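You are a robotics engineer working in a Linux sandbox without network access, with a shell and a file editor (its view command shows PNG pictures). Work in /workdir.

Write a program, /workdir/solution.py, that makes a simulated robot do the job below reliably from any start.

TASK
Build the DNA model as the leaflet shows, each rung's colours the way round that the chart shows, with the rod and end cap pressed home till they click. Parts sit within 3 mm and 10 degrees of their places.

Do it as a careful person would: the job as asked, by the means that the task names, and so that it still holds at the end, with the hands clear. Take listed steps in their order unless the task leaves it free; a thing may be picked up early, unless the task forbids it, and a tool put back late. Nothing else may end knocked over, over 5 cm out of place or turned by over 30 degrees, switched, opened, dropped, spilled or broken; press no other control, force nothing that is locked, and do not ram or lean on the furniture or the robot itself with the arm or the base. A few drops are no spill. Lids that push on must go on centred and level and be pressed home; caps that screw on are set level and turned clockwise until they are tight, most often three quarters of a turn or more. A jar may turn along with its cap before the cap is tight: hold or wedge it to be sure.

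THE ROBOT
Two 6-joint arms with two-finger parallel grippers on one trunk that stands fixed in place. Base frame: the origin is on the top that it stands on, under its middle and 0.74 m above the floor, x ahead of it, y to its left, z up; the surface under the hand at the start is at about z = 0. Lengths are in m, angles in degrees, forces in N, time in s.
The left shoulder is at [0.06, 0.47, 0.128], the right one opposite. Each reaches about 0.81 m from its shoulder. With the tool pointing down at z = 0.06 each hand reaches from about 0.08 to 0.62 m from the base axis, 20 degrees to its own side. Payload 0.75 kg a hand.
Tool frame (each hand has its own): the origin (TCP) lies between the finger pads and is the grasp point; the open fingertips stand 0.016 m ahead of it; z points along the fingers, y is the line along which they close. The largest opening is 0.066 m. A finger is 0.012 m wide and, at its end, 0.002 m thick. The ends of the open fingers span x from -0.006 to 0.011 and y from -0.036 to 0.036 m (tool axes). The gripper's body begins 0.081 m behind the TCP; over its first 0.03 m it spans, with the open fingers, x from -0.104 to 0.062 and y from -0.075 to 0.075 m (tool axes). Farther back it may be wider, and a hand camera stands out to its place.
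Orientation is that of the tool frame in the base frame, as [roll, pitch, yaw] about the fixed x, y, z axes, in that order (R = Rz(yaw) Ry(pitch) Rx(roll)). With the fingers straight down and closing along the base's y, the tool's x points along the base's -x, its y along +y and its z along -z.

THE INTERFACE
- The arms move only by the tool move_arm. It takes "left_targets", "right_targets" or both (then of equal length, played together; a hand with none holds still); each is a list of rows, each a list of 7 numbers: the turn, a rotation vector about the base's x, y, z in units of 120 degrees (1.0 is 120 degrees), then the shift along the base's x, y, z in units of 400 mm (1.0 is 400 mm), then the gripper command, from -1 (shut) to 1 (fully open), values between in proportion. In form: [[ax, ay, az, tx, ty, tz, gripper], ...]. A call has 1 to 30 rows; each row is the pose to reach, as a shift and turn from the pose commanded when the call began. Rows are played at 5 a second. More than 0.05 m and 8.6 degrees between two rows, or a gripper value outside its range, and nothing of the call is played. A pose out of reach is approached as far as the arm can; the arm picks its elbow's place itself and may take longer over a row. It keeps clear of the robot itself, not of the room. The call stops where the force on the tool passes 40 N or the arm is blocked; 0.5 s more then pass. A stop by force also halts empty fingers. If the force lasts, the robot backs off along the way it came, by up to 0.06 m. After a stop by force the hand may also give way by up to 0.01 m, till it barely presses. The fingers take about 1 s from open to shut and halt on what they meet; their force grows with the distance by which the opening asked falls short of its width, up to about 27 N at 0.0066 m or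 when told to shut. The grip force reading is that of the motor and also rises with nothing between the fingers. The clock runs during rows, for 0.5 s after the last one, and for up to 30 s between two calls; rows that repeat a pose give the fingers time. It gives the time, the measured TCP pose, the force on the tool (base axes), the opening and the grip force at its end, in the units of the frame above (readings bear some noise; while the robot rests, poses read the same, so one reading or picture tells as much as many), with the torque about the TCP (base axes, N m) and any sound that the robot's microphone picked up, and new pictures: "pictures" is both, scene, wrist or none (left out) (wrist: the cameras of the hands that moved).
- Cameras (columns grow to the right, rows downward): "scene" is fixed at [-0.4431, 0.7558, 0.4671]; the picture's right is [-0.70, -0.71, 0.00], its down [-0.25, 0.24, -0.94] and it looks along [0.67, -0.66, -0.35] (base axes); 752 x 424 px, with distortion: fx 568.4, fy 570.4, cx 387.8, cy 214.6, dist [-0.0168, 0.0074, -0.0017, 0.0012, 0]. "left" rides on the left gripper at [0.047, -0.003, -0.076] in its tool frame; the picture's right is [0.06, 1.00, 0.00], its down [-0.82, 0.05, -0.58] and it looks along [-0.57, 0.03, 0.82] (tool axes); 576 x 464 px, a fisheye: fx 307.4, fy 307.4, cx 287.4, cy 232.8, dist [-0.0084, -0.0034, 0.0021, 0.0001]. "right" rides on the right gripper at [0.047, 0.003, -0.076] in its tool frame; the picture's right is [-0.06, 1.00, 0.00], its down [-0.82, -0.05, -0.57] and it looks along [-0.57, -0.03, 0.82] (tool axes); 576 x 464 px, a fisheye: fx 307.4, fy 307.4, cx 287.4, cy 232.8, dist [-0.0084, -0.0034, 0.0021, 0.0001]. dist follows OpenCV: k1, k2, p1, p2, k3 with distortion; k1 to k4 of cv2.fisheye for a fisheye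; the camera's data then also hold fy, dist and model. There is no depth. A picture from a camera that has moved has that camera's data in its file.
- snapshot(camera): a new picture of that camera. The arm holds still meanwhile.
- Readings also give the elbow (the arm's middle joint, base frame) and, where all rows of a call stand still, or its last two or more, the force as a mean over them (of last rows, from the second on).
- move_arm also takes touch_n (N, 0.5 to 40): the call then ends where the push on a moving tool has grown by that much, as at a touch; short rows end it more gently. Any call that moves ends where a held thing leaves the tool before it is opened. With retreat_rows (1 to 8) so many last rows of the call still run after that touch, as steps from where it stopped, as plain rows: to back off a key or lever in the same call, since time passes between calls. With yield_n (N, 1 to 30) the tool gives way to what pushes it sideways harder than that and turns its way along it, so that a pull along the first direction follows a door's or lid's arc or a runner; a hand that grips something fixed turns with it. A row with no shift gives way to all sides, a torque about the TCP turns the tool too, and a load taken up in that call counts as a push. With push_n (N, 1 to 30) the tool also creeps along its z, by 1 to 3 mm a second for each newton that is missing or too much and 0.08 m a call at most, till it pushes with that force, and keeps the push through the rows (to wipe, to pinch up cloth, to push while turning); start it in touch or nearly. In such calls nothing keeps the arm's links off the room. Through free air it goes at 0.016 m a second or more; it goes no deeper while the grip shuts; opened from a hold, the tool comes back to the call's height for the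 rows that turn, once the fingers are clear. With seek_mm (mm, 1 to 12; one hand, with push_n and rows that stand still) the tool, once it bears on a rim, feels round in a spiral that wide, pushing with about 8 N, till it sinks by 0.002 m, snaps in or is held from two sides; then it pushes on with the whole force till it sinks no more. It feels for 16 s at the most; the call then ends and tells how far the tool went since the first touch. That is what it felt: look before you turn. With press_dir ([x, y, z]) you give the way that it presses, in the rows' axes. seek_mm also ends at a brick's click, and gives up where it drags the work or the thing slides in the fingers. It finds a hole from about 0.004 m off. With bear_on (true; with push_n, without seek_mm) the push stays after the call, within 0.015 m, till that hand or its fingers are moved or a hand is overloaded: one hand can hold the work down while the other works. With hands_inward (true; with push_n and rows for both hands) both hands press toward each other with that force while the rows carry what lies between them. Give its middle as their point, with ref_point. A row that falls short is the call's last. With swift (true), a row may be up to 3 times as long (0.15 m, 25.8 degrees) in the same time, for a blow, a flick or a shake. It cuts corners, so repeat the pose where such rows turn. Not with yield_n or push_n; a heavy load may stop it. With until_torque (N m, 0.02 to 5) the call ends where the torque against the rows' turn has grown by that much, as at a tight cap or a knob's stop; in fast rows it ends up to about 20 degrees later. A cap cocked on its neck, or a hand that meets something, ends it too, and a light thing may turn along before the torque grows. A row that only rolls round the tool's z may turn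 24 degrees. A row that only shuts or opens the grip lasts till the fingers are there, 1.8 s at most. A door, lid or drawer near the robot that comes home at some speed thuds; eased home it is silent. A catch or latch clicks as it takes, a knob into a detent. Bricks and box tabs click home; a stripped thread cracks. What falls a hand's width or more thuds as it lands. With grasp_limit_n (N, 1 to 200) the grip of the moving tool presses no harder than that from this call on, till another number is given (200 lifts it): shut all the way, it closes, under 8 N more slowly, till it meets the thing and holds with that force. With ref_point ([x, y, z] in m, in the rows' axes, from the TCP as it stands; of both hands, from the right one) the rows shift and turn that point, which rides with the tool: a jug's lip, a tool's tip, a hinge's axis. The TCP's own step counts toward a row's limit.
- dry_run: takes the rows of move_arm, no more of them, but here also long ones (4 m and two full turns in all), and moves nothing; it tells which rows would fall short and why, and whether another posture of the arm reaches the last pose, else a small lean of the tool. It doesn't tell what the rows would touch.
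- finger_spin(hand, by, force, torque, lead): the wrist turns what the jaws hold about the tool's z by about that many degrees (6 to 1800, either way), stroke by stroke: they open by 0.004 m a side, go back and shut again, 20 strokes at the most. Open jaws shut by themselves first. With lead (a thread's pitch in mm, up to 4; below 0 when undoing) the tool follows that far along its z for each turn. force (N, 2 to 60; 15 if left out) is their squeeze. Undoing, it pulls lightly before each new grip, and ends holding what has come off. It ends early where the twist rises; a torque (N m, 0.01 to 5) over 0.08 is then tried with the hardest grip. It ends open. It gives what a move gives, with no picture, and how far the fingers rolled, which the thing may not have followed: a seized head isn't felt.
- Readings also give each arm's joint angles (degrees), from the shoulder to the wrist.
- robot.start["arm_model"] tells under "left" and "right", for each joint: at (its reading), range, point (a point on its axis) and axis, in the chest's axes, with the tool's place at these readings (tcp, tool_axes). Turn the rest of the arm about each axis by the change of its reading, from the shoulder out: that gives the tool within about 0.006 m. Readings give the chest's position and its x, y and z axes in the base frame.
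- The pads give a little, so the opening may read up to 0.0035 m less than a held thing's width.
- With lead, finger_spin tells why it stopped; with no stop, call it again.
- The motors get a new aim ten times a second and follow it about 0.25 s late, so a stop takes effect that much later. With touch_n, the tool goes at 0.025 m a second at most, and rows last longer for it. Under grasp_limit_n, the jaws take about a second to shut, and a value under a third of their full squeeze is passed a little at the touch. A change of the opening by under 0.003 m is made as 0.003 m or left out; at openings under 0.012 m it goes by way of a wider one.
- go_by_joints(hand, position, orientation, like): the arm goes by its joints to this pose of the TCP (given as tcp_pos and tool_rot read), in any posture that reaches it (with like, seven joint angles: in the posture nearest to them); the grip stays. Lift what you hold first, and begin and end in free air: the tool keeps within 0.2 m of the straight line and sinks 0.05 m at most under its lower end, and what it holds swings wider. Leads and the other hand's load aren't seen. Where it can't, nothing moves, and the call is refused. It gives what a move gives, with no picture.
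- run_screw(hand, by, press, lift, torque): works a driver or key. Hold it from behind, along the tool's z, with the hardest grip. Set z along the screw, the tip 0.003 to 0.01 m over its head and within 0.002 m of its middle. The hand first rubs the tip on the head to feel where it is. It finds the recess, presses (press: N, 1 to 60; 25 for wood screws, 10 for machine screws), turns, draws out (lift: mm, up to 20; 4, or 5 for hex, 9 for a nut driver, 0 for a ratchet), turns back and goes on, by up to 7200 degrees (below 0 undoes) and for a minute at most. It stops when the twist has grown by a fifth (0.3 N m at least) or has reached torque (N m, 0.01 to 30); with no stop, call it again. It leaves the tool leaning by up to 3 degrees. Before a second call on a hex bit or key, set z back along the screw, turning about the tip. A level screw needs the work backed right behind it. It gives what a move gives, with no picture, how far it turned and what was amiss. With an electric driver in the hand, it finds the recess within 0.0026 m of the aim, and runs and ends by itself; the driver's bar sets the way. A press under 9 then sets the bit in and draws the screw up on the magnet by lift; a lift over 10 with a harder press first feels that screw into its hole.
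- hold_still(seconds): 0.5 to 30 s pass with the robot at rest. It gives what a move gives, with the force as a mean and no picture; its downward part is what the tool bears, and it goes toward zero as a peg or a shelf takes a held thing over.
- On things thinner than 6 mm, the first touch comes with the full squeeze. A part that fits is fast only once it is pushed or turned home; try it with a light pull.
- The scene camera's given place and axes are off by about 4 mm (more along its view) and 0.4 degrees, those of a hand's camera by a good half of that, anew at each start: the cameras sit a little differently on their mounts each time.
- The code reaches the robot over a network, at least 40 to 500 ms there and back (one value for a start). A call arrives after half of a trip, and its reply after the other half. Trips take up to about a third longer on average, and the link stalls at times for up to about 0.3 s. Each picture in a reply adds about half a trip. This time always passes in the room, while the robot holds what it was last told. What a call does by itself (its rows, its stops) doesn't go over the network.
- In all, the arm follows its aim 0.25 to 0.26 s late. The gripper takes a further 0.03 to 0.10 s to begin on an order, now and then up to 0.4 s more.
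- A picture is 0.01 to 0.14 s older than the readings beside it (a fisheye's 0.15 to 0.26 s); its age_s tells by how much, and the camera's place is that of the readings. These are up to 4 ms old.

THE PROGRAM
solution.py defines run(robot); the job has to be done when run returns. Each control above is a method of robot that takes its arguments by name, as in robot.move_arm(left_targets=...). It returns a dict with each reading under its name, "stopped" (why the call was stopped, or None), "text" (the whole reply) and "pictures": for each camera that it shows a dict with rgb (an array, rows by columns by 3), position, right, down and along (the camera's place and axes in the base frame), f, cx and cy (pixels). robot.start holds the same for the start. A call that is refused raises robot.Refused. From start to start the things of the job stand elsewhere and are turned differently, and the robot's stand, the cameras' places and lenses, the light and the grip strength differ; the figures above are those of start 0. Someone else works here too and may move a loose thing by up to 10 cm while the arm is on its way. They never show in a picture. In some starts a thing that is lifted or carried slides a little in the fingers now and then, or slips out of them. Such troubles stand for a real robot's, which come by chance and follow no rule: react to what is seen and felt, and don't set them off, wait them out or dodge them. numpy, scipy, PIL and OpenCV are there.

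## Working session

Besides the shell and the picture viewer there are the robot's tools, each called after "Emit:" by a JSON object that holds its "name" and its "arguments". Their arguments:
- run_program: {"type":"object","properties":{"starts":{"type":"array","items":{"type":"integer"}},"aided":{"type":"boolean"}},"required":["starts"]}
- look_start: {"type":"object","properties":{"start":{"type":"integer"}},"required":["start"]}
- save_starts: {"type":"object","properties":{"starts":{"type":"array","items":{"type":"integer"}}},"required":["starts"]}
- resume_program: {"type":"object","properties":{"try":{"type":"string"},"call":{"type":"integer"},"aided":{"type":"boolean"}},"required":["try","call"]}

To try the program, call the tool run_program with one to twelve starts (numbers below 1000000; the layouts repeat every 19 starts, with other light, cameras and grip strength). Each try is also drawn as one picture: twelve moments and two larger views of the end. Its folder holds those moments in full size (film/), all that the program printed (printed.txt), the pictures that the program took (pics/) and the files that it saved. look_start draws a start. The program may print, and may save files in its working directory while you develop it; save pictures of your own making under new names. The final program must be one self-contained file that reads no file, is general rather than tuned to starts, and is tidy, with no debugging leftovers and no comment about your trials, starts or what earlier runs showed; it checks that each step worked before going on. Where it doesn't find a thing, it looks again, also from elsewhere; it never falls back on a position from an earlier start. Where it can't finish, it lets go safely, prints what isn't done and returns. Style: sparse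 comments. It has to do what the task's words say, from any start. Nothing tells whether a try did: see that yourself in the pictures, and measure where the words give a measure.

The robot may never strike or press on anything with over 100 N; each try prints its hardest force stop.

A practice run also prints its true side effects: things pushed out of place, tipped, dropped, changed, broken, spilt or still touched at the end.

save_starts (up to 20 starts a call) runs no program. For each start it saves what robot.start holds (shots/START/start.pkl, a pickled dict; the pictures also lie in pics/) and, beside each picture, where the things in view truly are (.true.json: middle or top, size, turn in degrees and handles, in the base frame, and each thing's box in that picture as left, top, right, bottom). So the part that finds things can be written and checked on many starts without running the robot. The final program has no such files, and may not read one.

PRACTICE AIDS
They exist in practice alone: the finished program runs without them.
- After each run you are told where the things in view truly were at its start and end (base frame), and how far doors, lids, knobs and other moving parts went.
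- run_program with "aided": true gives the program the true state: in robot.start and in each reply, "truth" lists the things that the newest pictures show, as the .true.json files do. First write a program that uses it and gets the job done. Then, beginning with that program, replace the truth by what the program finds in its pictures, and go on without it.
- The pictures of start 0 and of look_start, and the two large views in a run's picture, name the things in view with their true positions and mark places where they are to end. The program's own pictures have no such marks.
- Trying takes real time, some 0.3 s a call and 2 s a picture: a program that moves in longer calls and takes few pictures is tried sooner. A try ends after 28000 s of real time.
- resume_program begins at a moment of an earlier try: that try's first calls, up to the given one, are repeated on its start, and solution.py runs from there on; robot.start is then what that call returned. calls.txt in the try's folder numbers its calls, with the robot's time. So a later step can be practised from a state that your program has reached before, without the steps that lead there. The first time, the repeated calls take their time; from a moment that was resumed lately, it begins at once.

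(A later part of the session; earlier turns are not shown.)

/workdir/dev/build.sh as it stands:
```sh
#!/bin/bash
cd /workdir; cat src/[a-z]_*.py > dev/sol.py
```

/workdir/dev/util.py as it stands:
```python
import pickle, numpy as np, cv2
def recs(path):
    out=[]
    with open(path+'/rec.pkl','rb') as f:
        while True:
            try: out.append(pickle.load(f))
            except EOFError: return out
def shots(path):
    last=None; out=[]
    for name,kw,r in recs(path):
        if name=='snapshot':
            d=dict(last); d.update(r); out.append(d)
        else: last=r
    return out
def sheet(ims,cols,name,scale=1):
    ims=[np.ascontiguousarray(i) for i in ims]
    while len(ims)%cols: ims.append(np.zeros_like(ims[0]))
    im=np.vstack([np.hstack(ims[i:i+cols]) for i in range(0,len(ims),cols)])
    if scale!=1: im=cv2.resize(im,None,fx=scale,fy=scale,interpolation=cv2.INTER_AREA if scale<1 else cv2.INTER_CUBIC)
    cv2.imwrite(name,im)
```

Emit:
{"name": "run_program", "arguments": {"starts": [229,230,231,233,234,235,237,238,240,241,242,296], "aided": true}}

```text
start 229: the program ran to its end; ended at 1839 s after 974 calls; force stops 0; side effects: none; picture: runs/057_start229/film.png
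truly, at the start (base frame, m): model foot middle [0.267, -0.002, 0.017], turned -83.0 degrees; black spacer middle [0.403, 0.501, 0.01], turned -86.0 degrees; red and green rung middle [0.24, -0.223, 0.012], turned -169.0 degrees; red and green rung middle [0.138, 0.358, 0.012], turned 5.0 degrees; yellow and blue rung middle [0.281, 0.235, 0.012], turned -6.0 degrees; yellow and blue rung middle [0.424, 0.078, 0.012], turned -80.0 degrees; yellow and blue rung middle [0.383, -0.313, 0.012], turned 1.0 degrees; red and green rung middle [0.273, 0.13, 0.012], turned -4.0 degrees; yellow and blue rung middle [0.385, -0.06, 0.012], turned 89.0 degrees; red and green rung middle [0.297, 0.343, 0.012], turned 21.0 degrees; red and green rung middle [0.423, 0.234, 0.012], turned -18.0 degrees; yellow and blue rung middle [0.276, -0.141, 0.012], turned 171.0 degrees; yellow and blue rung middle [0.433, -0.191, 0.012], turned -10.0 degrees; red and green rung middle [0.177, -0.377, 0.012], turned 81.0 degrees; name plate middle [0.378, -0.4, 0.043], turned -1.0 degrees; centre rod middle [0.451, -0.401, 0.13], turned -91.0 degrees
truly, at the end (base frame, m): model foot middle [0.267, -0.002, 0.017], turned -83.0 degrees; black spacer middle [0.267, -0.001, 0.04], turned -119.0 degrees; red and green rung middle [0.267, -0.001, 0.057], turned -83.0 degrees; red and green rung middle [0.267, -0.001, 0.233], turned -46.0 degrees; yellow and blue rung middle [0.267, -0.001, 0.089], turned -9.0 degrees; yellow and blue rung middle [0.268, -0.002, 0.153], turned 134.0 degrees; yellow and blue rung middle [0.267, -0.001, 0.201], turned 62.0 degrees; red and green rung middle [0.267, -0.002, 0.137], turned 98.0 degrees; yellow and blue rung middle [0.267, -0.002, 0.121], turned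 -118.0 degrees; red and green rung middle [0.267, -0.001, 0.073], turned 135.0 degrees; red and green rung middle [0.268, -0.001, 0.169], turned -10.0 degrees; yellow and blue rung middle [0.267, -0.002, 0.105], turned -153.0 degrees; yellow and blue rung middle [0.267, -0.001, 0.217], turned -82.0 degrees; red and green rung middle [0.268, -0.001, 0.185], turned 26.0 degrees; name plate middle [0.222, -0.008, 0.028], turned 98.0 degrees; end cap middle [0.267, -0.002, 0.254], turned -132.0 degrees
16 steps; ['265:yellow:dropped', '397:yellow:dropped', '442:yellow:dropped', '494:yellow:dropped', '548:yellow:dropped', '696:red:dropped']

start 230: the program ran to its end; ended at 1278 s after 755 calls; force stops 0; side effects: none; picture: runs/057_start230/film.png
truly, at the start (base frame, m): model foot middle [0.239, -0.009, 0.017], turned -96.0 degrees; black spacer middle [0.41, 0.391, 0.01], turned 177.0 degrees; red and green rung middle [0.214, -0.255, 0.012], turned 176.0 degrees; red and green rung middle [0.411, 0.303, 0.012], turned -8.0 degrees; yellow and blue rung middle [0.219, 0.194, 0.012], turned 179.0 degrees; yellow and blue rung middle [0.44, 0.084, 0.012], turned 177.0 degrees; yellow and blue rung middle [0.395, -0.309, 0.012], turned 12.0 degrees; red and green rung middle [0.234, 0.119, 0.012], turned -10.0 degrees; yellow and blue rung middle [0.428, 0.015, 0.012], turned -2.0 degrees; red and green rung middle [0.138, 0.313, 0.012], turned -64.0 degrees; red and green rung middle [0.431, 0.228, 0.012], turned -7.0 degrees; yellow and blue rung middle [0.227, -0.155, 0.012], turned 151.0 degrees; yellow and blue rung middle [0.398, -0.199, 0.012], turned -1.0 degrees; red and green rung middle [0.212, -0.38, 0.012], turned 142.0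 degrees; name plate middle [0.351, -0.408, 0.043], turned -11.0 degrees; centre rod middle [0.423, -0.421, 0.13], turned -101.0 degrees
truly, at the end (base frame, m): model foot middle [0.239, -0.009, 0.017], turned -96.0 degrees; black spacer middle [0.239, -0.009, 0.04], turned 48.0 degrees; red and green rung middle [0.239, -0.009, 0.185], turned 12.0 degrees; red and green rung middle [0.24, -0.009, 0.233], turned -60.0 degrees; yellow and blue rung middle [0.239, -0.009, 0.089], turned -23.0 degrees; yellow and blue rung middle [0.239, -0.009, 0.121], turned -132.0 degrees; yellow and blue rung middle [0.239, -0.009, 0.201], turned 48.0 degrees; red and green rung middle [0.239, -0.009, 0.057], turned -96.0 degrees; yellow and blue rung middle [0.239, -0.009, 0.217], turned -96.0 degrees; red and green rung middle [0.239, -0.009, 0.137], turned 85.0 degrees; red and green rung middle [0.24, -0.009, 0.169], turned -24.0 degrees; yellow and blue rung middle [0.239, -0.009, 0.105], turned -168.0 degrees; yellow and blue rung middle [0.239, -0.009, 0.153], turned 121.0 degrees; red and green rung middle [0.239, -0.009, 0.073], turned 121.0 degrees; name plate middle [0.193, -0.005, 0.028], turned 85.0 degrees; end cap middle [0.239, -0.009, 0.254], turned -33.0 degrees
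16 steps; ['135:spacer:dropped', '178:spacer:its teeth do not show', '216:spacer:dropped', '346:yellow:dropped', '527:yellow:dropped']

start 231: the program ran to its end; ended at 1743 s after 801 calls; force stops 0; side effects: none; picture: runs/057_start231/film.png
truly, at the start (base frame, m): model foot middle [0.234, -0.009, 0.017], turned -19.0 degrees; black spacer middle [0.12, 0.298, 0.01], turned -66.0 degrees; red and green rung middle [0.144, -0.169, 0.012], turned -41.0 degrees; red and green rung middle [0.38, 0.407, 0.012], turned 121.0 degrees; yellow and blue rung middle [0.283, 0.137, 0.012], turned 8.0 degrees; yellow and blue rung middle [0.437, 0.091, 0.012], turned 170.0 degrees; yellow and blue rung middle [0.443, -0.264, 0.012], turned 10.0 degrees; red and green rung middle [0.418, 0.207, 0.012], turned 77.0 degrees; yellow and blue rung middle [0.397, -0.044, 0.012], turned -127.0 degrees; red and green rung middle [0.217, 0.438, 0.012], turned -161.0 degrees; red and green rung middle [0.142, 0.174, 0.012], turned -119.0 degrees; yellow and blue rung middle [0.395, -0.149, 0.012], turned 0.0 degrees; yellow and blue rung middle [0.442, -0.529, 0.012], turned 9.0 degrees; red and green rung middle [0.256, -0.416, 0.012], turned 95.0 degrees; name plate middle [0.406, -0.406, 0.043], turned 5.0 degrees; centre rod middle [0.479, -0.4, 0.13], turned -85.0 degrees
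truly, at the end (base frame, m): model foot middle [0.234, -0.009, 0.017], turned -19.0 degrees; black spacer middle [0.234, -0.009, 0.04], turned 125.0 degrees; red and green rung middle [0.233, -0.009, 0.057], turned -19.0 degrees; red and green rung middle [0.234, -0.009, 0.137], turned 161.0 degrees; yellow and blue rung middle [0.234, -0.009, 0.105], turned -92.0 degrees; yellow and blue rung middle [0.234, -0.009, 0.201], turned 124.0 degrees; yellow and blue rung middle [0.234, -0.009, 0.089], turned 52.0 degrees; red and green rung middle [0.234, -0.009, 0.169], turned 52.0 degrees; yellow and blue rung middle [0.234, -0.009, 0.121], turned -55.0 degrees; red and green rung middle [0.234, -0.009, 0.233], turned 17.0 degrees; red and green rung middle [0.234, -0.009, 0.185], turned 88.0 degrees; yellow and blue rung middle [0.234, -0.009, 0.153], turned -163.0 degrees; yellow and blue rung middle [0.234, -0.009, 0.217], turned -19.0 degrees; red and green rung middle [0.234, -0.009, 0.073], turned -163.0 degrees; name plate middle [0.218, -0.053, 0.028], turned -19.0 degrees; end cap middle [0.234, -0.009, 0.254], turned 75.0 degrees
16 steps; ['124:spacer:dropped', '399:yellow:dropped', '495:red:dropped', '622:yellow:dropped', '684:yellow:dropped']

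start 233: the program ran to its end; ended at 1417 s after 766 calls; force stops 0; side effects: none; picture: runs/057_start233/film.png
truly, at the start (base frame, m): model foot middle [0.139, 0.047, 0.017], turned -90.0 degrees; black spacer middle [0.251, 0.345, 0.01], turned -87.0 degrees; red and green rung middle [0.232, -0.214, 0.012], turned -14.0 degrees; red and green rung middle [0.406, 0.276, 0.012], turned -126.0 degrees; yellow and blue rung middle [0.251, 0.273, 0.012], turned 3.0 degrees; yellow and blue rung middle [0.404, 0.173, 0.012], turned 174.0 degrees; yellow and blue rung middle [0.376, -0.272, 0.012], turned -3.0 degrees; red and green rung middle [0.251, 0.187, 0.012], turned -25.0 degrees; yellow and blue rung middle [0.383, -0.119, 0.012], turned -13.0 degrees; red and green rung middle [0.408, 0.403, 0.012], turned 179.0 degrees; red and green rung middle [0.364, 0.031, 0.012], turned -111.0 degrees; yellow and blue rung middle [0.162, -0.103, 0.012], turned 149.0 degrees; yellow and blue rung middle [0.389, -0.195, 0.012], turned -1.0 degrees; red and green rung middle [0.201, -0.377, 0.012], turned -103.0 degrees; name plate middle [0.336, -0.356, 0.043], turned -6.0 degrees; centre rod middle [0.408, -0.363, 0.13], turned -96.0 degrees
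truly, at the end (base frame, m): model foot middle [0.139, 0.047, 0.017], turned -90.0 degrees; black spacer middle [0.279, 0.575, 0.01], turned -87.0 degrees; red and green rung middle [0.232, -0.214, 0.012], turned -14.0 degrees; red and green rung middle [0.406, 0.276, 0.012], turned -126.0 degrees; yellow and blue rung middle [0.251, 0.273, 0.012], turned 3.0 degrees; yellow and blue rung middle [0.404, 0.173, 0.012], turned 174.0 degrees; yellow and blue rung middle [0.376, -0.272, 0.012], turned -3.0 degrees; red and green rung middle [0.251, 0.187, 0.012], turned -25.0 degrees; yellow and blue rung middle [0.383, -0.119, 0.012], turned -13.0 degrees; red and green rung middle [0.408, 0.403, 0.012], turned 179.0 degrees; red and green rung middle [0.364, 0.031, 0.012], turned -111.0 degrees; yellow and blue rung middle [0.162, -0.103, 0.012], turned 149.0 degrees; yellow and blue rung middle [0.389, -0.195, 0.012], turned -1.0 degrees; red and green rung middle [0.201, -0.377, 0.012], turned -103.0 degrees; name plate middle [0.093, 0.047, 0.028], turned -90.0 degrees; centre rod middle [0.139, 0.047, 0.134], turned -31.0 degrees
2 steps; ['119:spacer:dropped', '168:spacer:dropped', '259:spacer:dropped', '282:spacer:it is not in sight', '307:spacer:it is not in sight', '332:spacer:it is not in sight', '357:spacer:it is not in sight', '382:spacer:it is not in sight', '407:spacer:it is not in sight', '432:spacer:it is not in sight', '458:spacer:it is not in sight', '535:spacer:dropped', '577:spacer:dropped', '647:spacer:dropped']

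start 234: the program ran to its end; ended at 1825 s after 1021 calls; force stops 0; side effects: none; picture: runs/057_start234/film.png
truly, at the start (base frame, m): model foot middle [0.244, -0.025, 0.017], turned -81.0 degrees; black spacer middle [0.406, 0.411, 0.01], turned -71.0 degrees; red and green rung middle [0.269, -0.253, 0.012], turned -178.0 degrees; red and green rung middle [0.222, 0.24, 0.012], turned 30.0 degrees; yellow and blue rung middle [0.138, 0.347, 0.012], turned 170.0 degrees; yellow and blue rung middle [0.42, -0.033, 0.012], turned -144.0 degrees; yellow and blue rung middle [0.265, -0.546, 0.012], turned 178.0 degrees; red and green rung middle [0.219, 0.138, 0.012], turned 7.0 degrees; yellow and blue rung middle [0.402, -0.146, 0.012], turned 158.0 degrees; red and green rung middle [0.422, 0.091, 0.012], turned 169.0 degrees; red and green rung middle [0.381, 0.255, 0.012], turned -114.0 degrees; yellow and blue rung middle [0.237, -0.163, 0.012], turned 167.0 degrees; yellow and blue rung middle [0.435, -0.276, 0.012], turned -32.0 degrees; red and green rung middle [0.171, -0.352, 0.012], turned 132.0 degrees; name plate middle [0.355, -0.381, 0.043], turned 1.0 degrees; centre rod middle [0.428, -0.38, 0.13], turned -89.0 degrees
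truly, at the end (base frame, m): model foot middle [0.244, -0.025, 0.017], turned -81.0 degrees; black spacer middle [0.244, -0.025, 0.04], turned 63.0 degrees; red and green rung middle [0.244, -0.025, 0.185], turned 28.0 degrees; red and green rung middle [0.244, -0.025, 0.169], turned -7.0 degrees; yellow and blue rung middle [0.243, -0.025, 0.201], turned 64.0 degrees; yellow and blue rung middle [0.244, -0.024, 0.121], turned -117.0 degrees; yellow and blue rung middle [0.244, -0.025, 0.089], turned -9.0 degrees; red and green rung middle [0.244, -0.025, 0.073], turned 135.0 degrees; yellow and blue rung middle [0.244, -0.025, 0.153], turned 136.0 degrees; red and green rung middle [0.244, -0.025, 0.137], turned 100.0 degrees; red and green rung middle [0.243, -0.025, 0.057], turned -80.0 degrees; yellow and blue rung middle [0.244, -0.025, 0.105], turned -153.0 degrees; yellow and blue rung middle [0.243, -0.025, 0.217], turned -81.0 degrees; red and green rung middle [0.243, -0.025, 0.233], turned -45.0 degrees; name plate middle [0.198, -0.032, 0.028], turned 100.0 degrees; end cap middle [0.244, -0.025, 0.254], turned -44.0 degrees
16 steps; ['313:red:dropped', '350:red:a pose is out of reach', '527:yellow:dropped', '585:yellow:dropped', '629:yellow:dropped', '678:yellow:a pose is out of reach', '739:yellow:dropped', '827:yellow:it is not in sight', '898:yellow:dropped']

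start 235: the program ran to its end; ended at 1613 s after 929 calls; force stops 0; side effects: none; picture: runs/057_start235/film.png
truly, at the start (base frame, m): model foot middle [0.249, -0.059, 0.017], turned -87.0 degrees; black spacer middle [0.169, 0.081, 0.01], turned 42.0 degrees; red and green rung middle [0.213, -0.412, 0.012], turned 80.0 degrees; red and green rung middle [0.421, 0.259, 0.012], turned -4.0 degrees; yellow and blue rung middle [0.153, 0.17, 0.012], turned 6.0 degrees; yellow and blue rung middle [0.457, 0.088, 0.012], turned 135.0 degrees; yellow and blue rung middle [0.348, -0.357, 0.012], turned 0.0 degrees; red and green rung middle [0.312, 0.079, 0.012], turned 7.0 degrees; yellow and blue rung middle [0.423, -0.196, 0.012], turned -177.0 degrees; red and green rung middle [0.305, 0.466, 0.012], turned 9.0 degrees; red and green rung middle [0.184, 0.287, 0.012], turned -175.0 degrees; yellow and blue rung middle [0.288, -0.232, 0.012], turned -122.0 degrees; yellow and blue rung middle [0.429, -0.059, 0.012], turned 48.0 degrees; red and green rung middle [0.441, -0.288, 0.012], turned -1.0 degrees; name plate middle [0.369, -0.441, 0.043], turned 0.0 degrees; centre rod middle [0.442, -0.44, 0.13], turned -90.0 degrees
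truly, at the end (base frame, m): model foot middle [0.249, -0.06, 0.017], turned -87.0 degrees; black spacer middle [0.25, -0.06, 0.04], turned 57.0 degrees; red and green rung middle [0.25, -0.06, 0.185], turned 21.0 degrees; red and green rung middle [0.249, -0.06, 0.169], turned -15.0 degrees; yellow and blue rung middle [0.25, -0.06, 0.089], turned -16.0 degrees; yellow and blue rung middle [0.25, -0.06, 0.217], turned -87.0 degrees; yellow and blue rung middle [0.249, -0.06, 0.153], turned 129.0 degrees; red and green rung middle [0.25, -0.06, 0.233], turned -51.0 degrees; yellow and blue rung middle [0.25, -0.059, 0.121], turned -123.0 degrees; red and green rung middle [0.25, -0.06, 0.073], turned 128.0 degrees; red and green rung middle [0.25, -0.06, 0.057], turned -87.0 degrees; yellow and blue rung middle [0.25, -0.059, 0.105], turned -160.0 degrees; yellow and blue rung middle [0.25, -0.06, 0.201], turned 57.0 degrees; red and green rung middle [0.249, -0.06, 0.137], turned 93.0 degrees; name plate middle [0.204, -0.061, 0.028], turned 93.0 degrees; end cap middle [0.249, -0.06, 0.254], turned -121.0 degrees
16 steps; ['264:yellow:dropped', '492:yellow:it is not where it was', '591:yellow:dropped', '699:red:dropped', '726:red:it is not in sight', '774:red:dropped', '823:red:dropped']

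start 237: the program ran to its end; ended at 1160 s after 677 calls; force stops 0; side effects: none; picture: runs/057_start237/film.png
truly, at the start (base frame, m): model foot middle [0.281, -0.059, 0.017], turned -178.0 degrees; black spacer middle [0.13, 0.304, 0.01], turned 64.0 degrees; red and green rung middle [0.313, -0.246, 0.012], turned 0.0 degrees; red and green rung middle [0.349, 0.297, 0.012], turned 72.0 degrees; yellow and blue rung middle [0.195, 0.19, 0.012], turned 6.0 degrees; yellow and blue rung middle [0.426, 0.106, 0.012], turned 20.0 degrees; yellow and blue rung middle [0.452, -0.423, 0.012], turned -13.0 degrees; red and green rung middle [0.198, 0.09, 0.012], turned 17.0 degrees; yellow and blue rung middle [0.447, -0.204, 0.012], turned -180.0 degrees; red and green rung middle [0.32, 0.436, 0.012], turned -148.0 degrees; red and green rung middle [0.393, 0.191, 0.012], turned 0.0 degrees; yellow and blue rung middle [0.274, -0.177, 0.012], turned 177.0 degrees; yellow and blue rung middle [0.446, -0.126, 0.012], turned 7.0 degrees; red and green rung middle [0.169, -0.29, 0.012], turned -22.0 degrees; name plate middle [0.258, -0.413, 0.043], turned 2.0 degrees; centre rod middle [0.331, -0.411, 0.13], turned -88.0 degrees
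truly, at the end (base frame, m): model foot middle [0.281, -0.059, 0.017], turned -178.0 degrees; black spacer middle [0.282, -0.059, 0.04], turned 146.0 degrees; red and green rung middle [0.281, -0.059, 0.073], turned 38.0 degrees; red and green rung middle [0.282, -0.06, 0.169], turned -107.0 degrees; yellow and blue rung middle [0.282, -0.059, 0.089], turned -106.0 degrees; yellow and blue rung middle [0.282, -0.06, 0.201], turned -34.0 degrees; yellow and blue rung middle [0.282, -0.059, 0.217], turned -178.0 degrees; red and green rung middle [0.281, -0.059, 0.137], turned -1.0 degrees; yellow and blue rung middle [0.281, -0.059, 0.121], turned 144.0 degrees; red and green rung middle [0.282, -0.059, 0.233], turned -142.0 degrees; red and green rung middle [0.282, -0.06, 0.185], turned -70.0 degrees; yellow and blue rung middle [0.281, -0.059, 0.105], turned 109.0 degrees; yellow and blue rung middle [0.282, -0.06, 0.153], turned 36.0 degrees; red and green rung middle [0.281, -0.059, 0.057], turned -178.0 degrees; name plate middle [0.279, -0.013, 0.028], turned 3.0 degrees; end cap middle [0.281, -0.059, 0.254], turned -167.0 degrees
16 steps; ['311:red:dropped', '419:yellow:dropped']

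start 238: the program ran to its end; ended at 1460 s after 864 calls; force stops 0; side effects: none; picture: runs/057_start238/film.png
truly, at the start (base frame, m): model foot middle [0.185, -0.089, 0.017], turned -15.0 degrees; black spacer middle [0.256, 0.046, 0.01], turned 90.0 degrees; red and green rung middle [0.214, -0.238, 0.012], turned 163.0 degrees; red and green rung middle [0.399, 0.39, 0.012], turned -63.0 degrees; yellow and blue rung middle [0.14, 0.28, 0.012], turned 176.0 degrees; yellow and blue rung middle [0.391, 0.115, 0.012], turned -168.0 degrees; yellow and blue rung middle [0.432, -0.321, 0.012], turned 0.0 degrees; red and green rung middle [0.136, 0.116, 0.012], turned 0.0 degrees; yellow and blue rung middle [0.39, -0.143, 0.012], turned 3.0 degrees; red and green rung middle [0.37, 0.287, 0.012], turned -2.0 degrees; red and green rung middle [0.344, 0.217, 0.012], turned -3.0 degrees; yellow and blue rung middle [0.357, -0.008, 0.012], turned 110.0 degrees; yellow and blue rung middle [0.351, -0.225, 0.012], turned -2.0 degrees; red and green rung middle [0.283, -0.323, 0.012], turned 6.0 degrees; name plate middle [0.35, -0.414, 0.043], turned -13.0 degrees; centre rod middle [0.421, -0.431, 0.13], turned -103.0 degrees
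truly, at the end (base frame, m): model foot middle [0.185, -0.089, 0.017], turned -15.0 degrees; black spacer middle [0.185, -0.09, 0.04], turned 129.0 degrees; red and green rung middle [0.185, -0.089, 0.057], turned -15.0 degrees; red and green rung middle [0.185, -0.089, 0.233], turned 21.0 degrees; yellow and blue rung middle [0.185, -0.09, 0.105], turned -87.0 degrees; yellow and blue rung middle [0.185, -0.089, 0.201], turned 131.0 degrees; yellow and blue rung middle [0.185, -0.089, 0.217], turned -14.0 degrees; red and green rung middle [0.185, -0.089, 0.073], turned -159.0 degrees; yellow and blue rung middle [0.185, -0.089, 0.153], turned -159.0 degrees; red and green rung middle [0.185, -0.09, 0.185], turned 93.0 degrees; red and green rung middle [0.185, -0.09, 0.169], turned 57.0 degrees; yellow and blue rung middle [0.185, -0.09, 0.121], turned -51.0 degrees; yellow and blue rung middle [0.185, -0.089, 0.089], turned 57.0 degrees; red and green rung middle [0.185, -0.089, 0.137], turned 165.0 degrees; name plate middle [0.173, -0.133, 0.028], turned -15.0 degrees; end cap middle [0.185, -0.089, 0.254], turned 102.0 degrees
16 steps; ['149:red:dropped', '242:red:dropped', '417:yellow:dropped', '502:red:dropped', '574:yellow:dropped', '620:yellow:dropped']

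start 240: the program ran to its end; ended at 1263 s after 698 calls; force stops 0; side effects: none; picture: runs/057_start240/film.png
truly, at the start (base frame, m): model foot middle [0.228, -0.04, 0.017], turned 0.0 degrees; black spacer middle [0.248, 0.165, 0.01], turned -174.0 degrees; red and green rung middle [0.252, -0.252, 0.012], turned 176.0 degrees; red and green rung middle [0.468, 0.357, 0.012], turned -125.0 degrees; yellow and blue rung middle [0.158, 0.109, 0.012], turned 75.0 degrees; yellow and blue rung middle [0.318, 0.087, 0.012], turned -164.0 degrees; yellow and blue rung middle [0.387, -0.085, 0.012], turned -170.0 degrees; red and green rung middle [0.222, 0.366, 0.012], turned -161.0 degrees; yellow and blue rung middle [0.358, -0.168, 0.012], turned 169.0 degrees; red and green rung middle [0.229, 0.273, 0.012], turned 4.0 degrees; red and green rung middle [0.443, 0.225, 0.012], turned 9.0 degrees; yellow and blue rung middle [0.203, -0.156, 0.012], turned -3.0 degrees; yellow and blue rung middle [0.436, -0.306, 0.012], turned -38.0 degrees; red and green rung middle [0.126, -0.301, 0.012], turned -124.0 degrees; name plate middle [0.405, -0.419, 0.043], turned 1.0 degrees; centre rod middle [0.478, -0.418, 0.13], turned -89.0 degrees
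truly, at the end (base frame, m): model foot middle [0.228, -0.04, 0.017], turned 0.0 degrees; black spacer middle [0.228, -0.04, 0.04], turned 145.0 degrees; red and green rung middle [0.228, -0.04, 0.073], turned -143.0 degrees; red and green rung middle [0.228, -0.04, 0.137], turned -178.0 degrees; yellow and blue rung middle [0.229, -0.04, 0.201], turned 144.0 degrees; yellow and blue rung middle [0.228, -0.04, 0.105], turned -69.0 degrees; yellow and blue rung middle [0.228, -0.04, 0.217], turned 0.0 degrees; red and green rung middle [0.228, -0.04, 0.233], turned 36.0 degrees; yellow and blue rung middle [0.228, -0.04, 0.153], turned -143.0 degrees; red and green rung middle [0.229, -0.04, 0.169], turned 72.0 degrees; red and green rung middle [0.228, -0.04, 0.185], turned 108.0 degrees; yellow and blue rung middle [0.228, -0.04, 0.089], turned 74.0 degrees; yellow and blue rung middle [0.228, -0.04, 0.121], turned -33.0 degrees; red and green rung middle [0.228, -0.04, 0.057], turned 0.0 degrees; name plate middle [0.229, -0.087, 0.028], turned 0.0 degrees; end cap middle [0.228, -0.04, 0.254], turned 36.0 degrees
16 steps; ['201:red:dropped', '247:red:dropped']

start 241: the program ran to its end; ended at 1666 s after 847 calls; force stops 0; side effects: none; picture: runs/057_start241/film.png
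truly, at the start (base frame, m): model foot middle [0.248, -0.016, 0.017], turned 107.0 degrees; black spacer middle [0.311, 0.298, 0.01], turned 0.0 degrees; red and green rung middle [0.278, -0.243, 0.012], turned -179.0 degrees; red and green rung middle [0.403, 0.318, 0.012], turned 158.0 degrees; yellow and blue rung middle [0.172, 0.217, 0.012], turned -14.0 degrees; yellow and blue rung middle [0.445, -0.041, 0.012], turned 9.0 degrees; yellow and blue rung middle [0.437, -0.317, 0.012], turned 1.0 degrees; red and green rung middle [0.351, 0.155, 0.012], turned 106.0 degrees; yellow and blue rung middle [0.432, -0.139, 0.012], turned -176.0 degrees; red and green rung middle [0.197, 0.351, 0.012], turned -72.0 degrees; red and green rung middle [0.459, 0.122, 0.012], turned -126.0 degrees; yellow and blue rung middle [0.258, -0.161, 0.012], turned 159.0 degrees; yellow and blue rung middle [0.42, -0.234, 0.012], turned 22.0 degrees; red and green rung middle [0.199, -0.389, 0.012], turned 93.0 degrees; name plate middle [0.397, -0.406, 0.043], turned -4.0 degrees; centre rod middle [0.47, -0.411, 0.13], turned -94.0 degrees
truly, at the end (base frame, m): model foot middle [0.249, -0.016, 0.017], turned 107.0 degrees; black spacer middle [0.249, -0.016, 0.04], turned -109.0 degrees; red and green rung middle [0.249, -0.016, 0.073], turned -38.0 degrees; red and green rung middle [0.248, -0.016, 0.233], turned 143.0 degrees; yellow and blue rung middle [0.249, -0.016, 0.089], turned 178.0 degrees; yellow and blue rung middle [0.249, -0.016, 0.121], turned 72.0 degrees; yellow and blue rung middle [0.249, -0.016, 0.201], turned -109.0 degrees; red and green rung middle [0.249, -0.016, 0.057], turned 106.0 degrees; yellow and blue rung middle [0.249, -0.016,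 0.153], turned -35.0 degrees; red and green rung middle [0.249, -0.016, 0.169], turned -180.0 degrees; red and green rung middle [0.249, -0.016, 0.137], turned -71.0 degrees; yellow and blue rung middle [0.249, -0.016, 0.105], turned 35.0 degrees; yellow and blue rung middle [0.248, -0.016, 0.217], turned 107.0 degrees; red and green rung middle [0.249, -0.016, 0.185], turned -145.0 degrees; name plate middle [0.293, -0.002, 0.028], turned 107.0 degrees; end cap middle [0.249, -0.016, 0.254], turned 15.0 degrees
16 steps; ['145:red:dropped', '192:red:dropped', '238:red:dropped', '350:yellow:dropped', '427:yellow:dropped', '596:yellow:dropped']

start 242: the program ran to its end; ended at 1503 s after 887 calls; force stops 0; side effects: none; picture: runs/057_start242/film.png
truly, at the start (base frame, m): model foot middle [0.234, 0.02, 0.017], turned -90.0 degrees; black spacer middle [0.259, 0.504, 0.01], turned -61.0 degrees; red and green rung middle [0.244, -0.258, 0.012], turned 106.0 degrees; red and green rung middle [0.374, 0.315, 0.012], turned 1.0 degrees; yellow and blue rung middle [0.142, 0.249, 0.012], turned -23.0 degrees; yellow and blue rung middle [0.366, 0.168, 0.012], turned -174.0 degrees; yellow and blue rung middle [0.363, -0.295, 0.012], turned 1.0 degrees; red and green rung middle [0.199, 0.154, 0.012], turned -171.0 degrees; yellow and blue rung middle [0.366, -0.069, 0.012], turned -65.0 degrees; red and green rung middle [0.224, 0.374, 0.012], turned 85.0 degrees; red and green rung middle [0.3, 0.244, 0.012], turned 6.0 degrees; yellow and blue rung middle [0.199, -0.119, 0.012], turned -22.0 degrees; yellow and blue rung middle [0.382, -0.193, 0.012], turned -19.0 degrees; red and green rung middle [0.098, -0.307, 0.012],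 turned -70.0 degrees; name plate middle [0.304, -0.395, 0.043], turned 1.0 degrees; centre rod middle [0.377, -0.393, 0.13], turned -89.0 degrees
truly, at the end (base frame, m): model foot middle [0.234, 0.02, 0.017], turned -90.0 degrees; black spacer middle [0.234, 0.02, 0.04], turned 54.0 degrees; red and green rung middle [0.234, 0.02, 0.233], turned -54.0 degrees; red and green rung middle [0.234, 0.02, 0.185], turned 18.0 degrees; yellow and blue rung middle [0.234, 0.02, 0.121], turned -126.0 degrees; yellow and blue rung middle [0.234, 0.02, 0.105], turned -163.0 degrees; yellow and blue rung middle [0.234, 0.021, 0.217], turned -90.0 degrees; red and green rung middle [0.234, 0.02, 0.057], turned -90.0 degrees; yellow and blue rung middle [0.234, 0.02, 0.153], turned 126.0 degrees; red and green rung middle [0.234, 0.02, 0.169], turned -18.0 degrees; red and green rung middle [0.234, 0.02, 0.137], turned 90.0 degrees; yellow and blue rung middle [0.234, 0.02, 0.089], turned -19.0 degrees; yellow and blue rung middle [0.234, 0.02, 0.201], turned 54.0 degrees; red and green rung middle [0.234, 0.02, 0.073], turned 125.0 degrees; name plate middle [0.188, 0.02, 0.028], turned -90.0 degrees; end cap middle [0.234, 0.02, 0.254], turned 177.0 degrees
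16 steps; ['134:spacer:dropped', '163:spacer:it is not in sight', '267:red:dropped', '444:red:dropped', '488:red:dropped', '581:yellow:dropped', '667:red:dropped']

start 296: the program ran to its end; ended at 1721 s after 1018 calls; force stops 0; side effects: none; picture: runs/057_start296/film.png
truly, at the start (base frame, m): model foot middle [0.44, -0.051, 0.017], turned -84.0 degrees; black spacer middle [0.255, 0.352, 0.01], turned -116.0 degrees; red and green rung middle [0.244, -0.268, 0.012], turned -163.0 degrees; red and green rung middle [0.143, 0.295, 0.012], turned 118.0 degrees; yellow and blue rung middle [0.222, -0.04, 0.012], turned 27.0 degrees; yellow and blue rung middle [0.448, 0.11, 0.012], turned -8.0 degrees; yellow and blue rung middle [0.431, -0.32, 0.012], turned 4.0 degrees; red and green rung middle [0.227, 0.086, 0.012], turned -105.0 degrees; yellow and blue rung middle [0.416, -0.182, 0.012], turned 179.0 degrees; red and green rung middle [0.434, 0.432, 0.012], turned -65.0 degrees; red and green rung middle [0.302, 0.237, 0.012], turned -22.0 degrees; yellow and blue rung middle [0.278, -0.174, 0.012], turned 13.0 degrees; yellow and blue rung middle [0.429, -0.247, 0.012], turned -1.0 degrees; red and green rung middle [0.274, -0.422, 0.012], turned -77.0 degrees; name plate middle [0.386, -0.43, 0.043], turned 15.0 degrees; centre rod middle [0.456, -0.411, 0.13], turned -75.0 degrees
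truly, at the end (base frame, m): model foot middle [0.44, -0.051, 0.017], turned -84.0 degrees; black spacer middle [0.441, -0.051, 0.04], turned -121.0 degrees; red and green rung middle [0.441, -0.051, 0.073], turned 131.0 degrees; red and green rung middle [0.441, -0.051, 0.185], turned 24.0 degrees; yellow and blue rung middle [0.441, -0.051, 0.089], turned -12.0 degrees; yellow and blue rung middle [0.441, -0.051, 0.121], turned -120.0 degrees; yellow and blue rung middle [0.44, -0.051, 0.217], turned -85.0 degrees; red and green rung middle [0.44, -0.051, 0.057], turned -85.0 degrees; yellow and blue rung middle [0.441, -0.051, 0.105], turned -157.0 degrees; red and green rung middle [0.441, -0.051, 0.233], turned -49.0 degrees; red and green rung middle [0.441, -0.05, 0.169], turned -13.0 degrees; yellow and blue rung middle [0.441, -0.051, 0.153], turned 131.0 degrees; yellow and blue rung middle [0.441, -0.051, 0.201], turned 59.0 degrees; red and green rung middle [0.441, -0.05, 0.137], turned 96.0 degrees; name plate middle [0.394, -0.055, 0.028], turned 96.0 degrees; end cap middle [0.44, -0.051, 0.254], turned 26.0 degrees
16 steps; ['119:spacer:dropped', '276:red:dropped', '415:yellow:dropped', '513:yellow:dropped', '590:red:dropped', '762:red:dropped']
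```

```bash
cd /workdir; grep -v "glide" runs/057_start233/log.txt | awk '/STEP 2 /,0' | grep -vE "^(left|right|chest|time)|fit spacer share 0.00|locate|ways|^TRUE|MARKS" | sed -E "s/SEARCH.*(\('spacer[^)]*\)).*/SEARCH \1/" | cut -c1-130 | head -120
```

```text
STEP 2 spacer after call 105 t 193
  plan spacer ends 15 merit 14
  move spacer left (120, 70, (0, 0, 12.5)) [0.247 0.345 0.   ] [0.244 0.352 0.   ] False
   108 fit spacer share 0.86 48 [ 1.1  0.9 -0.1 -0.   0.  -0. ]
   teeth -86 0.69 0.13
  plan spacer ends 15 merit 19
  move spacer left (144, 48, (0, 0, 12.5)) [ 0.249  0.346 -0.   ] [0.136 0.047 0.031] True
   110 fit spacer share 0.97 76 [ 1.5  0.2 -0.2 -0.  -0.  -0. ]
   teeth 0 0.75 0.02
   opening 0.0265 [ 0.1  0.   0.2 -0.  -0.   0.3]
   REPLY 118 {'heard': 'thud'}
DROP spacer [0.288 0.228 0.118]
  TROUBLE spacer dropped
  LOST spacer [0.289 0.227 0.117] 0.0
   new spacer [0.29  0.242 0.   ] True
  SEARCH ('spacer', 0.29, 0.24)
   moved red [ 0.361  0.031 -0.   ] False
   settle spacer 0 0 [0.2897 0.2397 0.0087] 0.9 -0.8 [  0  38 224 220 187 166 169 157 183 160 172 187 197 229 224 208 191 243 170 
      joint [0.2898 0.2393 0.0093] 0
  plan spacer ends 15 merit 9
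  move spacer left (84, 48, (0, 0, 12.5)) [0.29  0.239 0.   ] [0.137 0.047 0.03 ] True
   157 fit spacer share 0.90 69 [ 0.2 -0.9 -0.2 -0.  -0.  -0. ]
   teeth 64 0.75 0.03
  plan spacer ends 15 merit 6
  move spacer left (12, 48, (0, 0, 12.5)) [ 0.29   0.238 -0.   ] [0.137 0.047 0.03 ] True
   159 fit spacer share 0.87 67 [ 0.2 -0.2 -0.1 -0.   0.  -0. ]
   teeth 0 0.7 0.02
   opening 0.0262 [ 0.6  0.2 -0.6  0.1 -0.1 -0.3]
DROP spacer [0.264 0.205 0.062]
  TROUBLE spacer dropped
  LOST spacer [0.263 0.204 0.063] 0.0
   new spacer [0.288 0.226 0.   ] True
  SEARCH ('spacer', 0.29, 0.23)
   moved yellow [ 0.401  0.174 -0.   ] False
   settle spacer 23 90 [0.2892 0.2246 0.0127] 0.6 -0.46 [ 73 122  94  78  74  63  66  94 111  93  47   0   6  59  94  73  74  63  
      joint [0.2893 0.2246 0.0128] 90
  plan spacer ends 15 merit 8
  move spacer left (180, 180, (0, 0, 9)) [0.283 0.231 0.013] [0.236 0.357 0.013] False
   opening 0.0258 [-0.6  1.3  1.  -0.3  0.1 -0.4]
   moved red [ 0.401  0.403 -0.   ] False
   settle spacer 14 90 [0.2441 0.3513 0.0127] 0.67 -0.15 [119 110   8  61  92 105  89  75  84 110 131 110  66  18   0  52  83 100 
      joint [0.2445 0.3519 0.0124] 90
  plan spacer ends 15 merit 1
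  move spacer left (180, 141, (0, 0, 13)) [0.236 0.356 0.013] [0.244 0.096 0.   ] False
   opening 0.0262 [ 0.8 -0.4  0.2  0.  -0.4 -0.3]
   moved yellow [ 0.248  0.272 -0.   ] False
   settle spacer 1 180 [0.244  0.0952 0.0121] 0.68 1.0 [  0  26 123 135 129 130 123 119 125 124 111 114 135 134 126 128 129 130 13
      joint [0.2429 0.0948 0.0114] 180
  plan spacer ends 15 merit 12
  move spacer right (180, 231, (0, 0, 8)) [0.243 0.095 0.022] [ 0.043 -0.16   0.013] False
   opening 0.0269 [ 1.1 -0.9  0.5  0.1 -0.2 -0.7]
DROP spacer [0.243 0.095 0.14 ]
  TROUBLE spacer dropped
  LOST spacer [0.242 0.095 0.142] 0.0
  SEARCH [('cap', 0.24, 0.47), ('red', 0.2, -0.38), ('red', 0.23, -0.21), ('red', 0.25, 0.19), ('red', 0.36, 0.03), ('red', 0.4, 0
  TROUBLE spacer it is not in sight
   moved yellow [ 0.383 -0.116  0.   ] False
  SEARCH [('cap', 0.24, 0.47), ('red', 0.2, -0.38), ('red', 0.23, -0.21), ('red', 0.25, 0.19), ('red', 0.36, 0.03), ('red', 0.4, 0
  TROUBLE spacer it is not in sight
   moved red [0.362 0.034 0.   ] False
  SEARCH [('cap', 0.24, 0.47), ('red', 0.2, -0.38), ('red', 0.23, -0.21), ('red', 0.25, 0.19), ('red', 0.36, 0.03), ('red', 0.4, 0
  TROUBLE spacer it is not in sight
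  SEARCH [('cap', 0.24, 0.47), ('red', 0.2, -0.38), ('red', 0.23, -0.21), ('red', 0.25, 0.19), ('red', 0.36, 0.03), ('red', 0.4, 0
  TROUBLE spacer it is not in sight
  SEARCH [('cap', 0.24, 0.47), ('red', 0.2, -0.38), ('red', 0.23, -0.21), ('red', 0.25, 0.19), ('red', 0.36, 0.03), ('red', 0.4, 0
  TROUBLE spacer it is not in sight
  SEARCH [('cap', 0.24, 0.47), ('red', 0.2, -0.38), ('red', 0.23, -0.21), ('red', 0.25, 0.19), ('red', 0.36, 0.03), ('red', 0.4, 0
  TROUBLE spacer it is not in sight
   no way with margin 0.015 1 0
  SEARCH [('cap', 0.24, 0.47), ('red', 0.2, -0.38), ('red', 0.23, -0.21), ('red', 0.25, 0.19), ('red', 0.36, 0.03), ('red', 0.4, 0
  TROUBLE spacer it is not in sight
   no way with margin 0.015 0 4
  SEARCH [('cap', 0.24, 0.47), ('red', 0.2, -0.38), ('red', 0.23, -0.21), ('red', 0.25, 0.19), ('red', 0.36, 0.03), ('red', 0.4, 0
  TROUBLE spacer it is not in sight
   new spacer [0.213 0.096 0.   ] True
  SEARCH ('spacer', 0.21, 0.1)
   no way with margin 0.015 0 4
   settle spacer 1 180 [0.2116 0.0978 0.0128] 0.39 0.58 [  5   0 150 148 152 152 127 127 120 135  93  99 118 136 137 159 152 148 1
      joint [0.2122 0.0974 0.0123] 180
  plan spacer ends 15 merit 10
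  move spacer left (0, 321, (0, 0, 8)) [0.212 0.097 0.022] [0.308 0.471 0.013] False
   opening 0.0269 [ 0.4 -0.1  2.  -0.2 -0.4 -0.4]
   moved spacer [0.313 0.489 0.   ] True
   moved yellow [ 0.248  0.279 -0.   ] False
   settle spacer 4 90 [0.3135 0.4889 0.0127] 0.53 0.05 [107 174  53  10   0  48 101 110 140 167 176 121 119  96  61  18   7  64 10
      joint [0.3125 0.4889 0.0123] 90
  plan spacer ends 15 merit 10
  move spacer left (0, 51, (0, 0, 13)) [0.315 0.48  0.013] [0.34 0.48 0.  ] False
   opening 0.0258 [-0.7 -0.3  0.9  0.1 -0.1  0.3]
DROP spacer [0.283 0.461 0.059]
  TROUBLE spacer dropped
  LOST spacer [0.284 0.461 0.059] 0.0
   moved yellow [ 0.249  0.274 -0.   ] False
   new spacer [0.273 0.414 0.   ] True
  SEARCH ('spacer', 0.27, 0.41)
   moved red [ 0.401  0.404 -0.   ] False
   moved red [ 0.247  0.192 -0.   ] False
   moved yellow [ 0.248  0.277 -0.   ] False
   moved red [ 0.404  0.404 -0.   ] False
   settle spacer 14 90 [0.273  0.4142 0.0127] 0.49 0.31 [ 80 224   1  37  76 122 134 156 167 140 107  90  63   9   0  37  80 123 1
      joint [0.2724 0.4142 0.0121] 90
  plan spacer ends 15 merit 16
  move spacer left (0, 0, (0, 0, 9)) [0.281 0.414 0.013] [0.378 0.487 0.013] False
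   opening 0.0252 [ 1.1 -1.6  1.2 -0.3  0.2  0.2]
DROP spacer [0.377 0.486 0.042]
  TROUBLE spacer dropped
  LOST spacer [0.377 0.486 0.042] 0.0
   new spacer [0.325 0.433 0.   ] True
   moved red [0.248 0.188 0.   ] False
  SEARCH ('spacer', 0.33, 0.43)
   settle spacer 1 180 [0.325  0.4311 0.012 ] 0.58 0.66 [  0  34 136 121 112 130 128 121 124 123 159 144 104 118 135 127 109 130 1
      joint [0.3242 0.4326 0.01  ] 180
  plan spacer ends 15 merit 10
  move spacer left (0, 321, (0, 0, 8)) [0.324 0.433 0.022] [0.248 0.568 0.013] False
   opening 0.0262 [ 0.3 -0.9  0.4  0.3  0.   0.1]
   moved spacer [0.238 0.58  0.   ] True
   settle spacer 8 90 [0.2391 0.5806 0.0126] 0.63 0.21 [ 88  92  89  64  87  70  62  20   0  36  79 108 119 107  89  65  79  82  7
      joint [0.2392 0.58   0.0125] 90
  plan spacer ends 15 merit 10
  move spacer left (180, 141, (0, 0, 13)) [0.244 0.572 0.013] [0.276 0.576 0.   ] False
```

```bash
cd /workdir; cat dev/st.py; cat dev/rec.py 2>/dev/null | head -20; ls runs/057_start233/pics | sed -n 60,80p
```

```text
"""Loads a saved state with its view."""
import sys, pickle, glob, re
from util import *
exec(open('/workdir/dev/sol.py').read().split('def run(robot)')[0], globals())
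_t = open('/workdir/dev/tail.py').read()
exec(_t[_t.index('def _live'):_t.index('class _Stop')], globals())
np.set_printoptions(suppress=True, linewidth=200)
_R = {}
live = _live
def state(run, n):
    path = '/workdir/runs/' + run
    if run not in _R: _R.clear(); _R[run] = recs(path)
    R = _R[run]
    f = sorted(glob.glob(path + '/st%03d_*.pkl' % n))[0]
    d, before, k, opening = pickle.load(open(f, 'rb'))
    job = _live(d, {})
    m = re.search(r"RESUME, STATES = \d+, '(.*)'", open(path + '/solution.py').read()).group(1)
    off = pickle.load(open(m, 'rb'))[2] if m else 0
    arm = job.arms[k]
    r = R[n - off][2]
    return job, arm, View(r['pictures'][arm.side], arm.geometry, opening), r.get('truth')
def crop(v, P, half=45, S=4, gain=1):
    u, w = v.project(P)
    im = cv2.getRectSubPix(np.clip(v.rgb[:, :, ::-1] * gain, 0, 255).astype(np.uint8), (2 * half, 2 * half), (float(u), float(w)))
    return cv2.resize(im, None, fx=S, fy=S, interpolation=cv2.INTER_CUBIC)


import pickle as _pk, time as _tm
class _Rec:
    def __init__(s, robot):
        s._r, s.start, s.Refused = robot, robot.start, robot.Refused
        s._f = open('rec.pkl', 'wb'); _pk.dump(('start', {}, robot.start), s._f)
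    def __getattr__(s, name):
        def call(**kw):
            r = getattr(s._r, name)(**kw)
            _pk.dump((name, kw, r), s._f); s._f.flush()
            return r
        return call
_run = run
def run(robot):
    _run(_Rec(robot))
132_left.png
134_left.json
134_left.png
147_left.json
147_left.png
150_left.json
150_left.png
152_left.json
152_left.png
154_left.json
154_left.png
156_left.json
156_left.png
158_left.json
158_left.png
162_right.json
162_right.png
164_right.json
164_right.png
166_right.json
166_right.png
```

```bash
cd /workdir; ls; ls src dev | head -100; wc -l src/*.py; cat dev/final.sh; cat dev/mk.sh
```

```text
bak
dev
pics
runs
shots
solution.py
src
start0
dev:
arm1.py
ba0.py
ba1.py
base0.py
build.sh
cam.py
chk.py
exp1.py
exp2.py
final.sh
kfit.py
kin.py
lay.py
mk.sh
ov.py
probe.py
probe2.py
probe3.py
probe_drop.py
probe_giveup.py
probe_plate.py
probe_regrip.py
probe_slip.py
probe_slip2.py
probe_turn.py
q.py
rec.py
shares.py
sol.py
st.py
sub.py
sv.py
t_aim.py
t_cal.py
t_dyn.py
t_dyn2.py
t_dyn3.py
t_face.py
t_fall.py
t_footaim.py
t_locate.py
t_plan.py
t_plate.py
t_rand.py
t_reach.py
t_settle.py
t_shape.py
t_spot.py
t_stuck.py
t_teeth.py
t_top.py
t_turn.py
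t_twist.py
t_wall.py
tail.py
util.py
vis.py

src:
a_geom.py
b_parts.py
c_vision.py
d_calib.py
e_room.py
f_arm.py
g_plan.py
h_task.py
  188 src/a_geom.py
  172 src/b_parts.py
  328 src/c_vision.py
  143 src/d_calib.py
  184 src/e_room.py
  168 src/f_arm.py
  294 src/g_plan.py
  479 src/h_task.py
 1956 total
#!/bin/bash
cd /workdir; cat src/[a-z]_*.py | grep -v '#dbg$' > solution.py
python -c "import ast;ast.parse(open('/workdir/solution.py').read())"
#!/bin/bash
# usage: mk.sh STOP [RESUME_FILE] ; builds the development solution
cd /workdir; dev/build.sh
{ cat dev/sol.py dev/tail.py; [ -f dev/extra.py ] && cat dev/extra.py; echo "STOP, RESUME, STATES = ${1:-99}, '${2:+/workdir/runs/$2}', True"; } > solution.py
python -c "import ast;ast.parse(open('/workdir/solution.py').read())"
```

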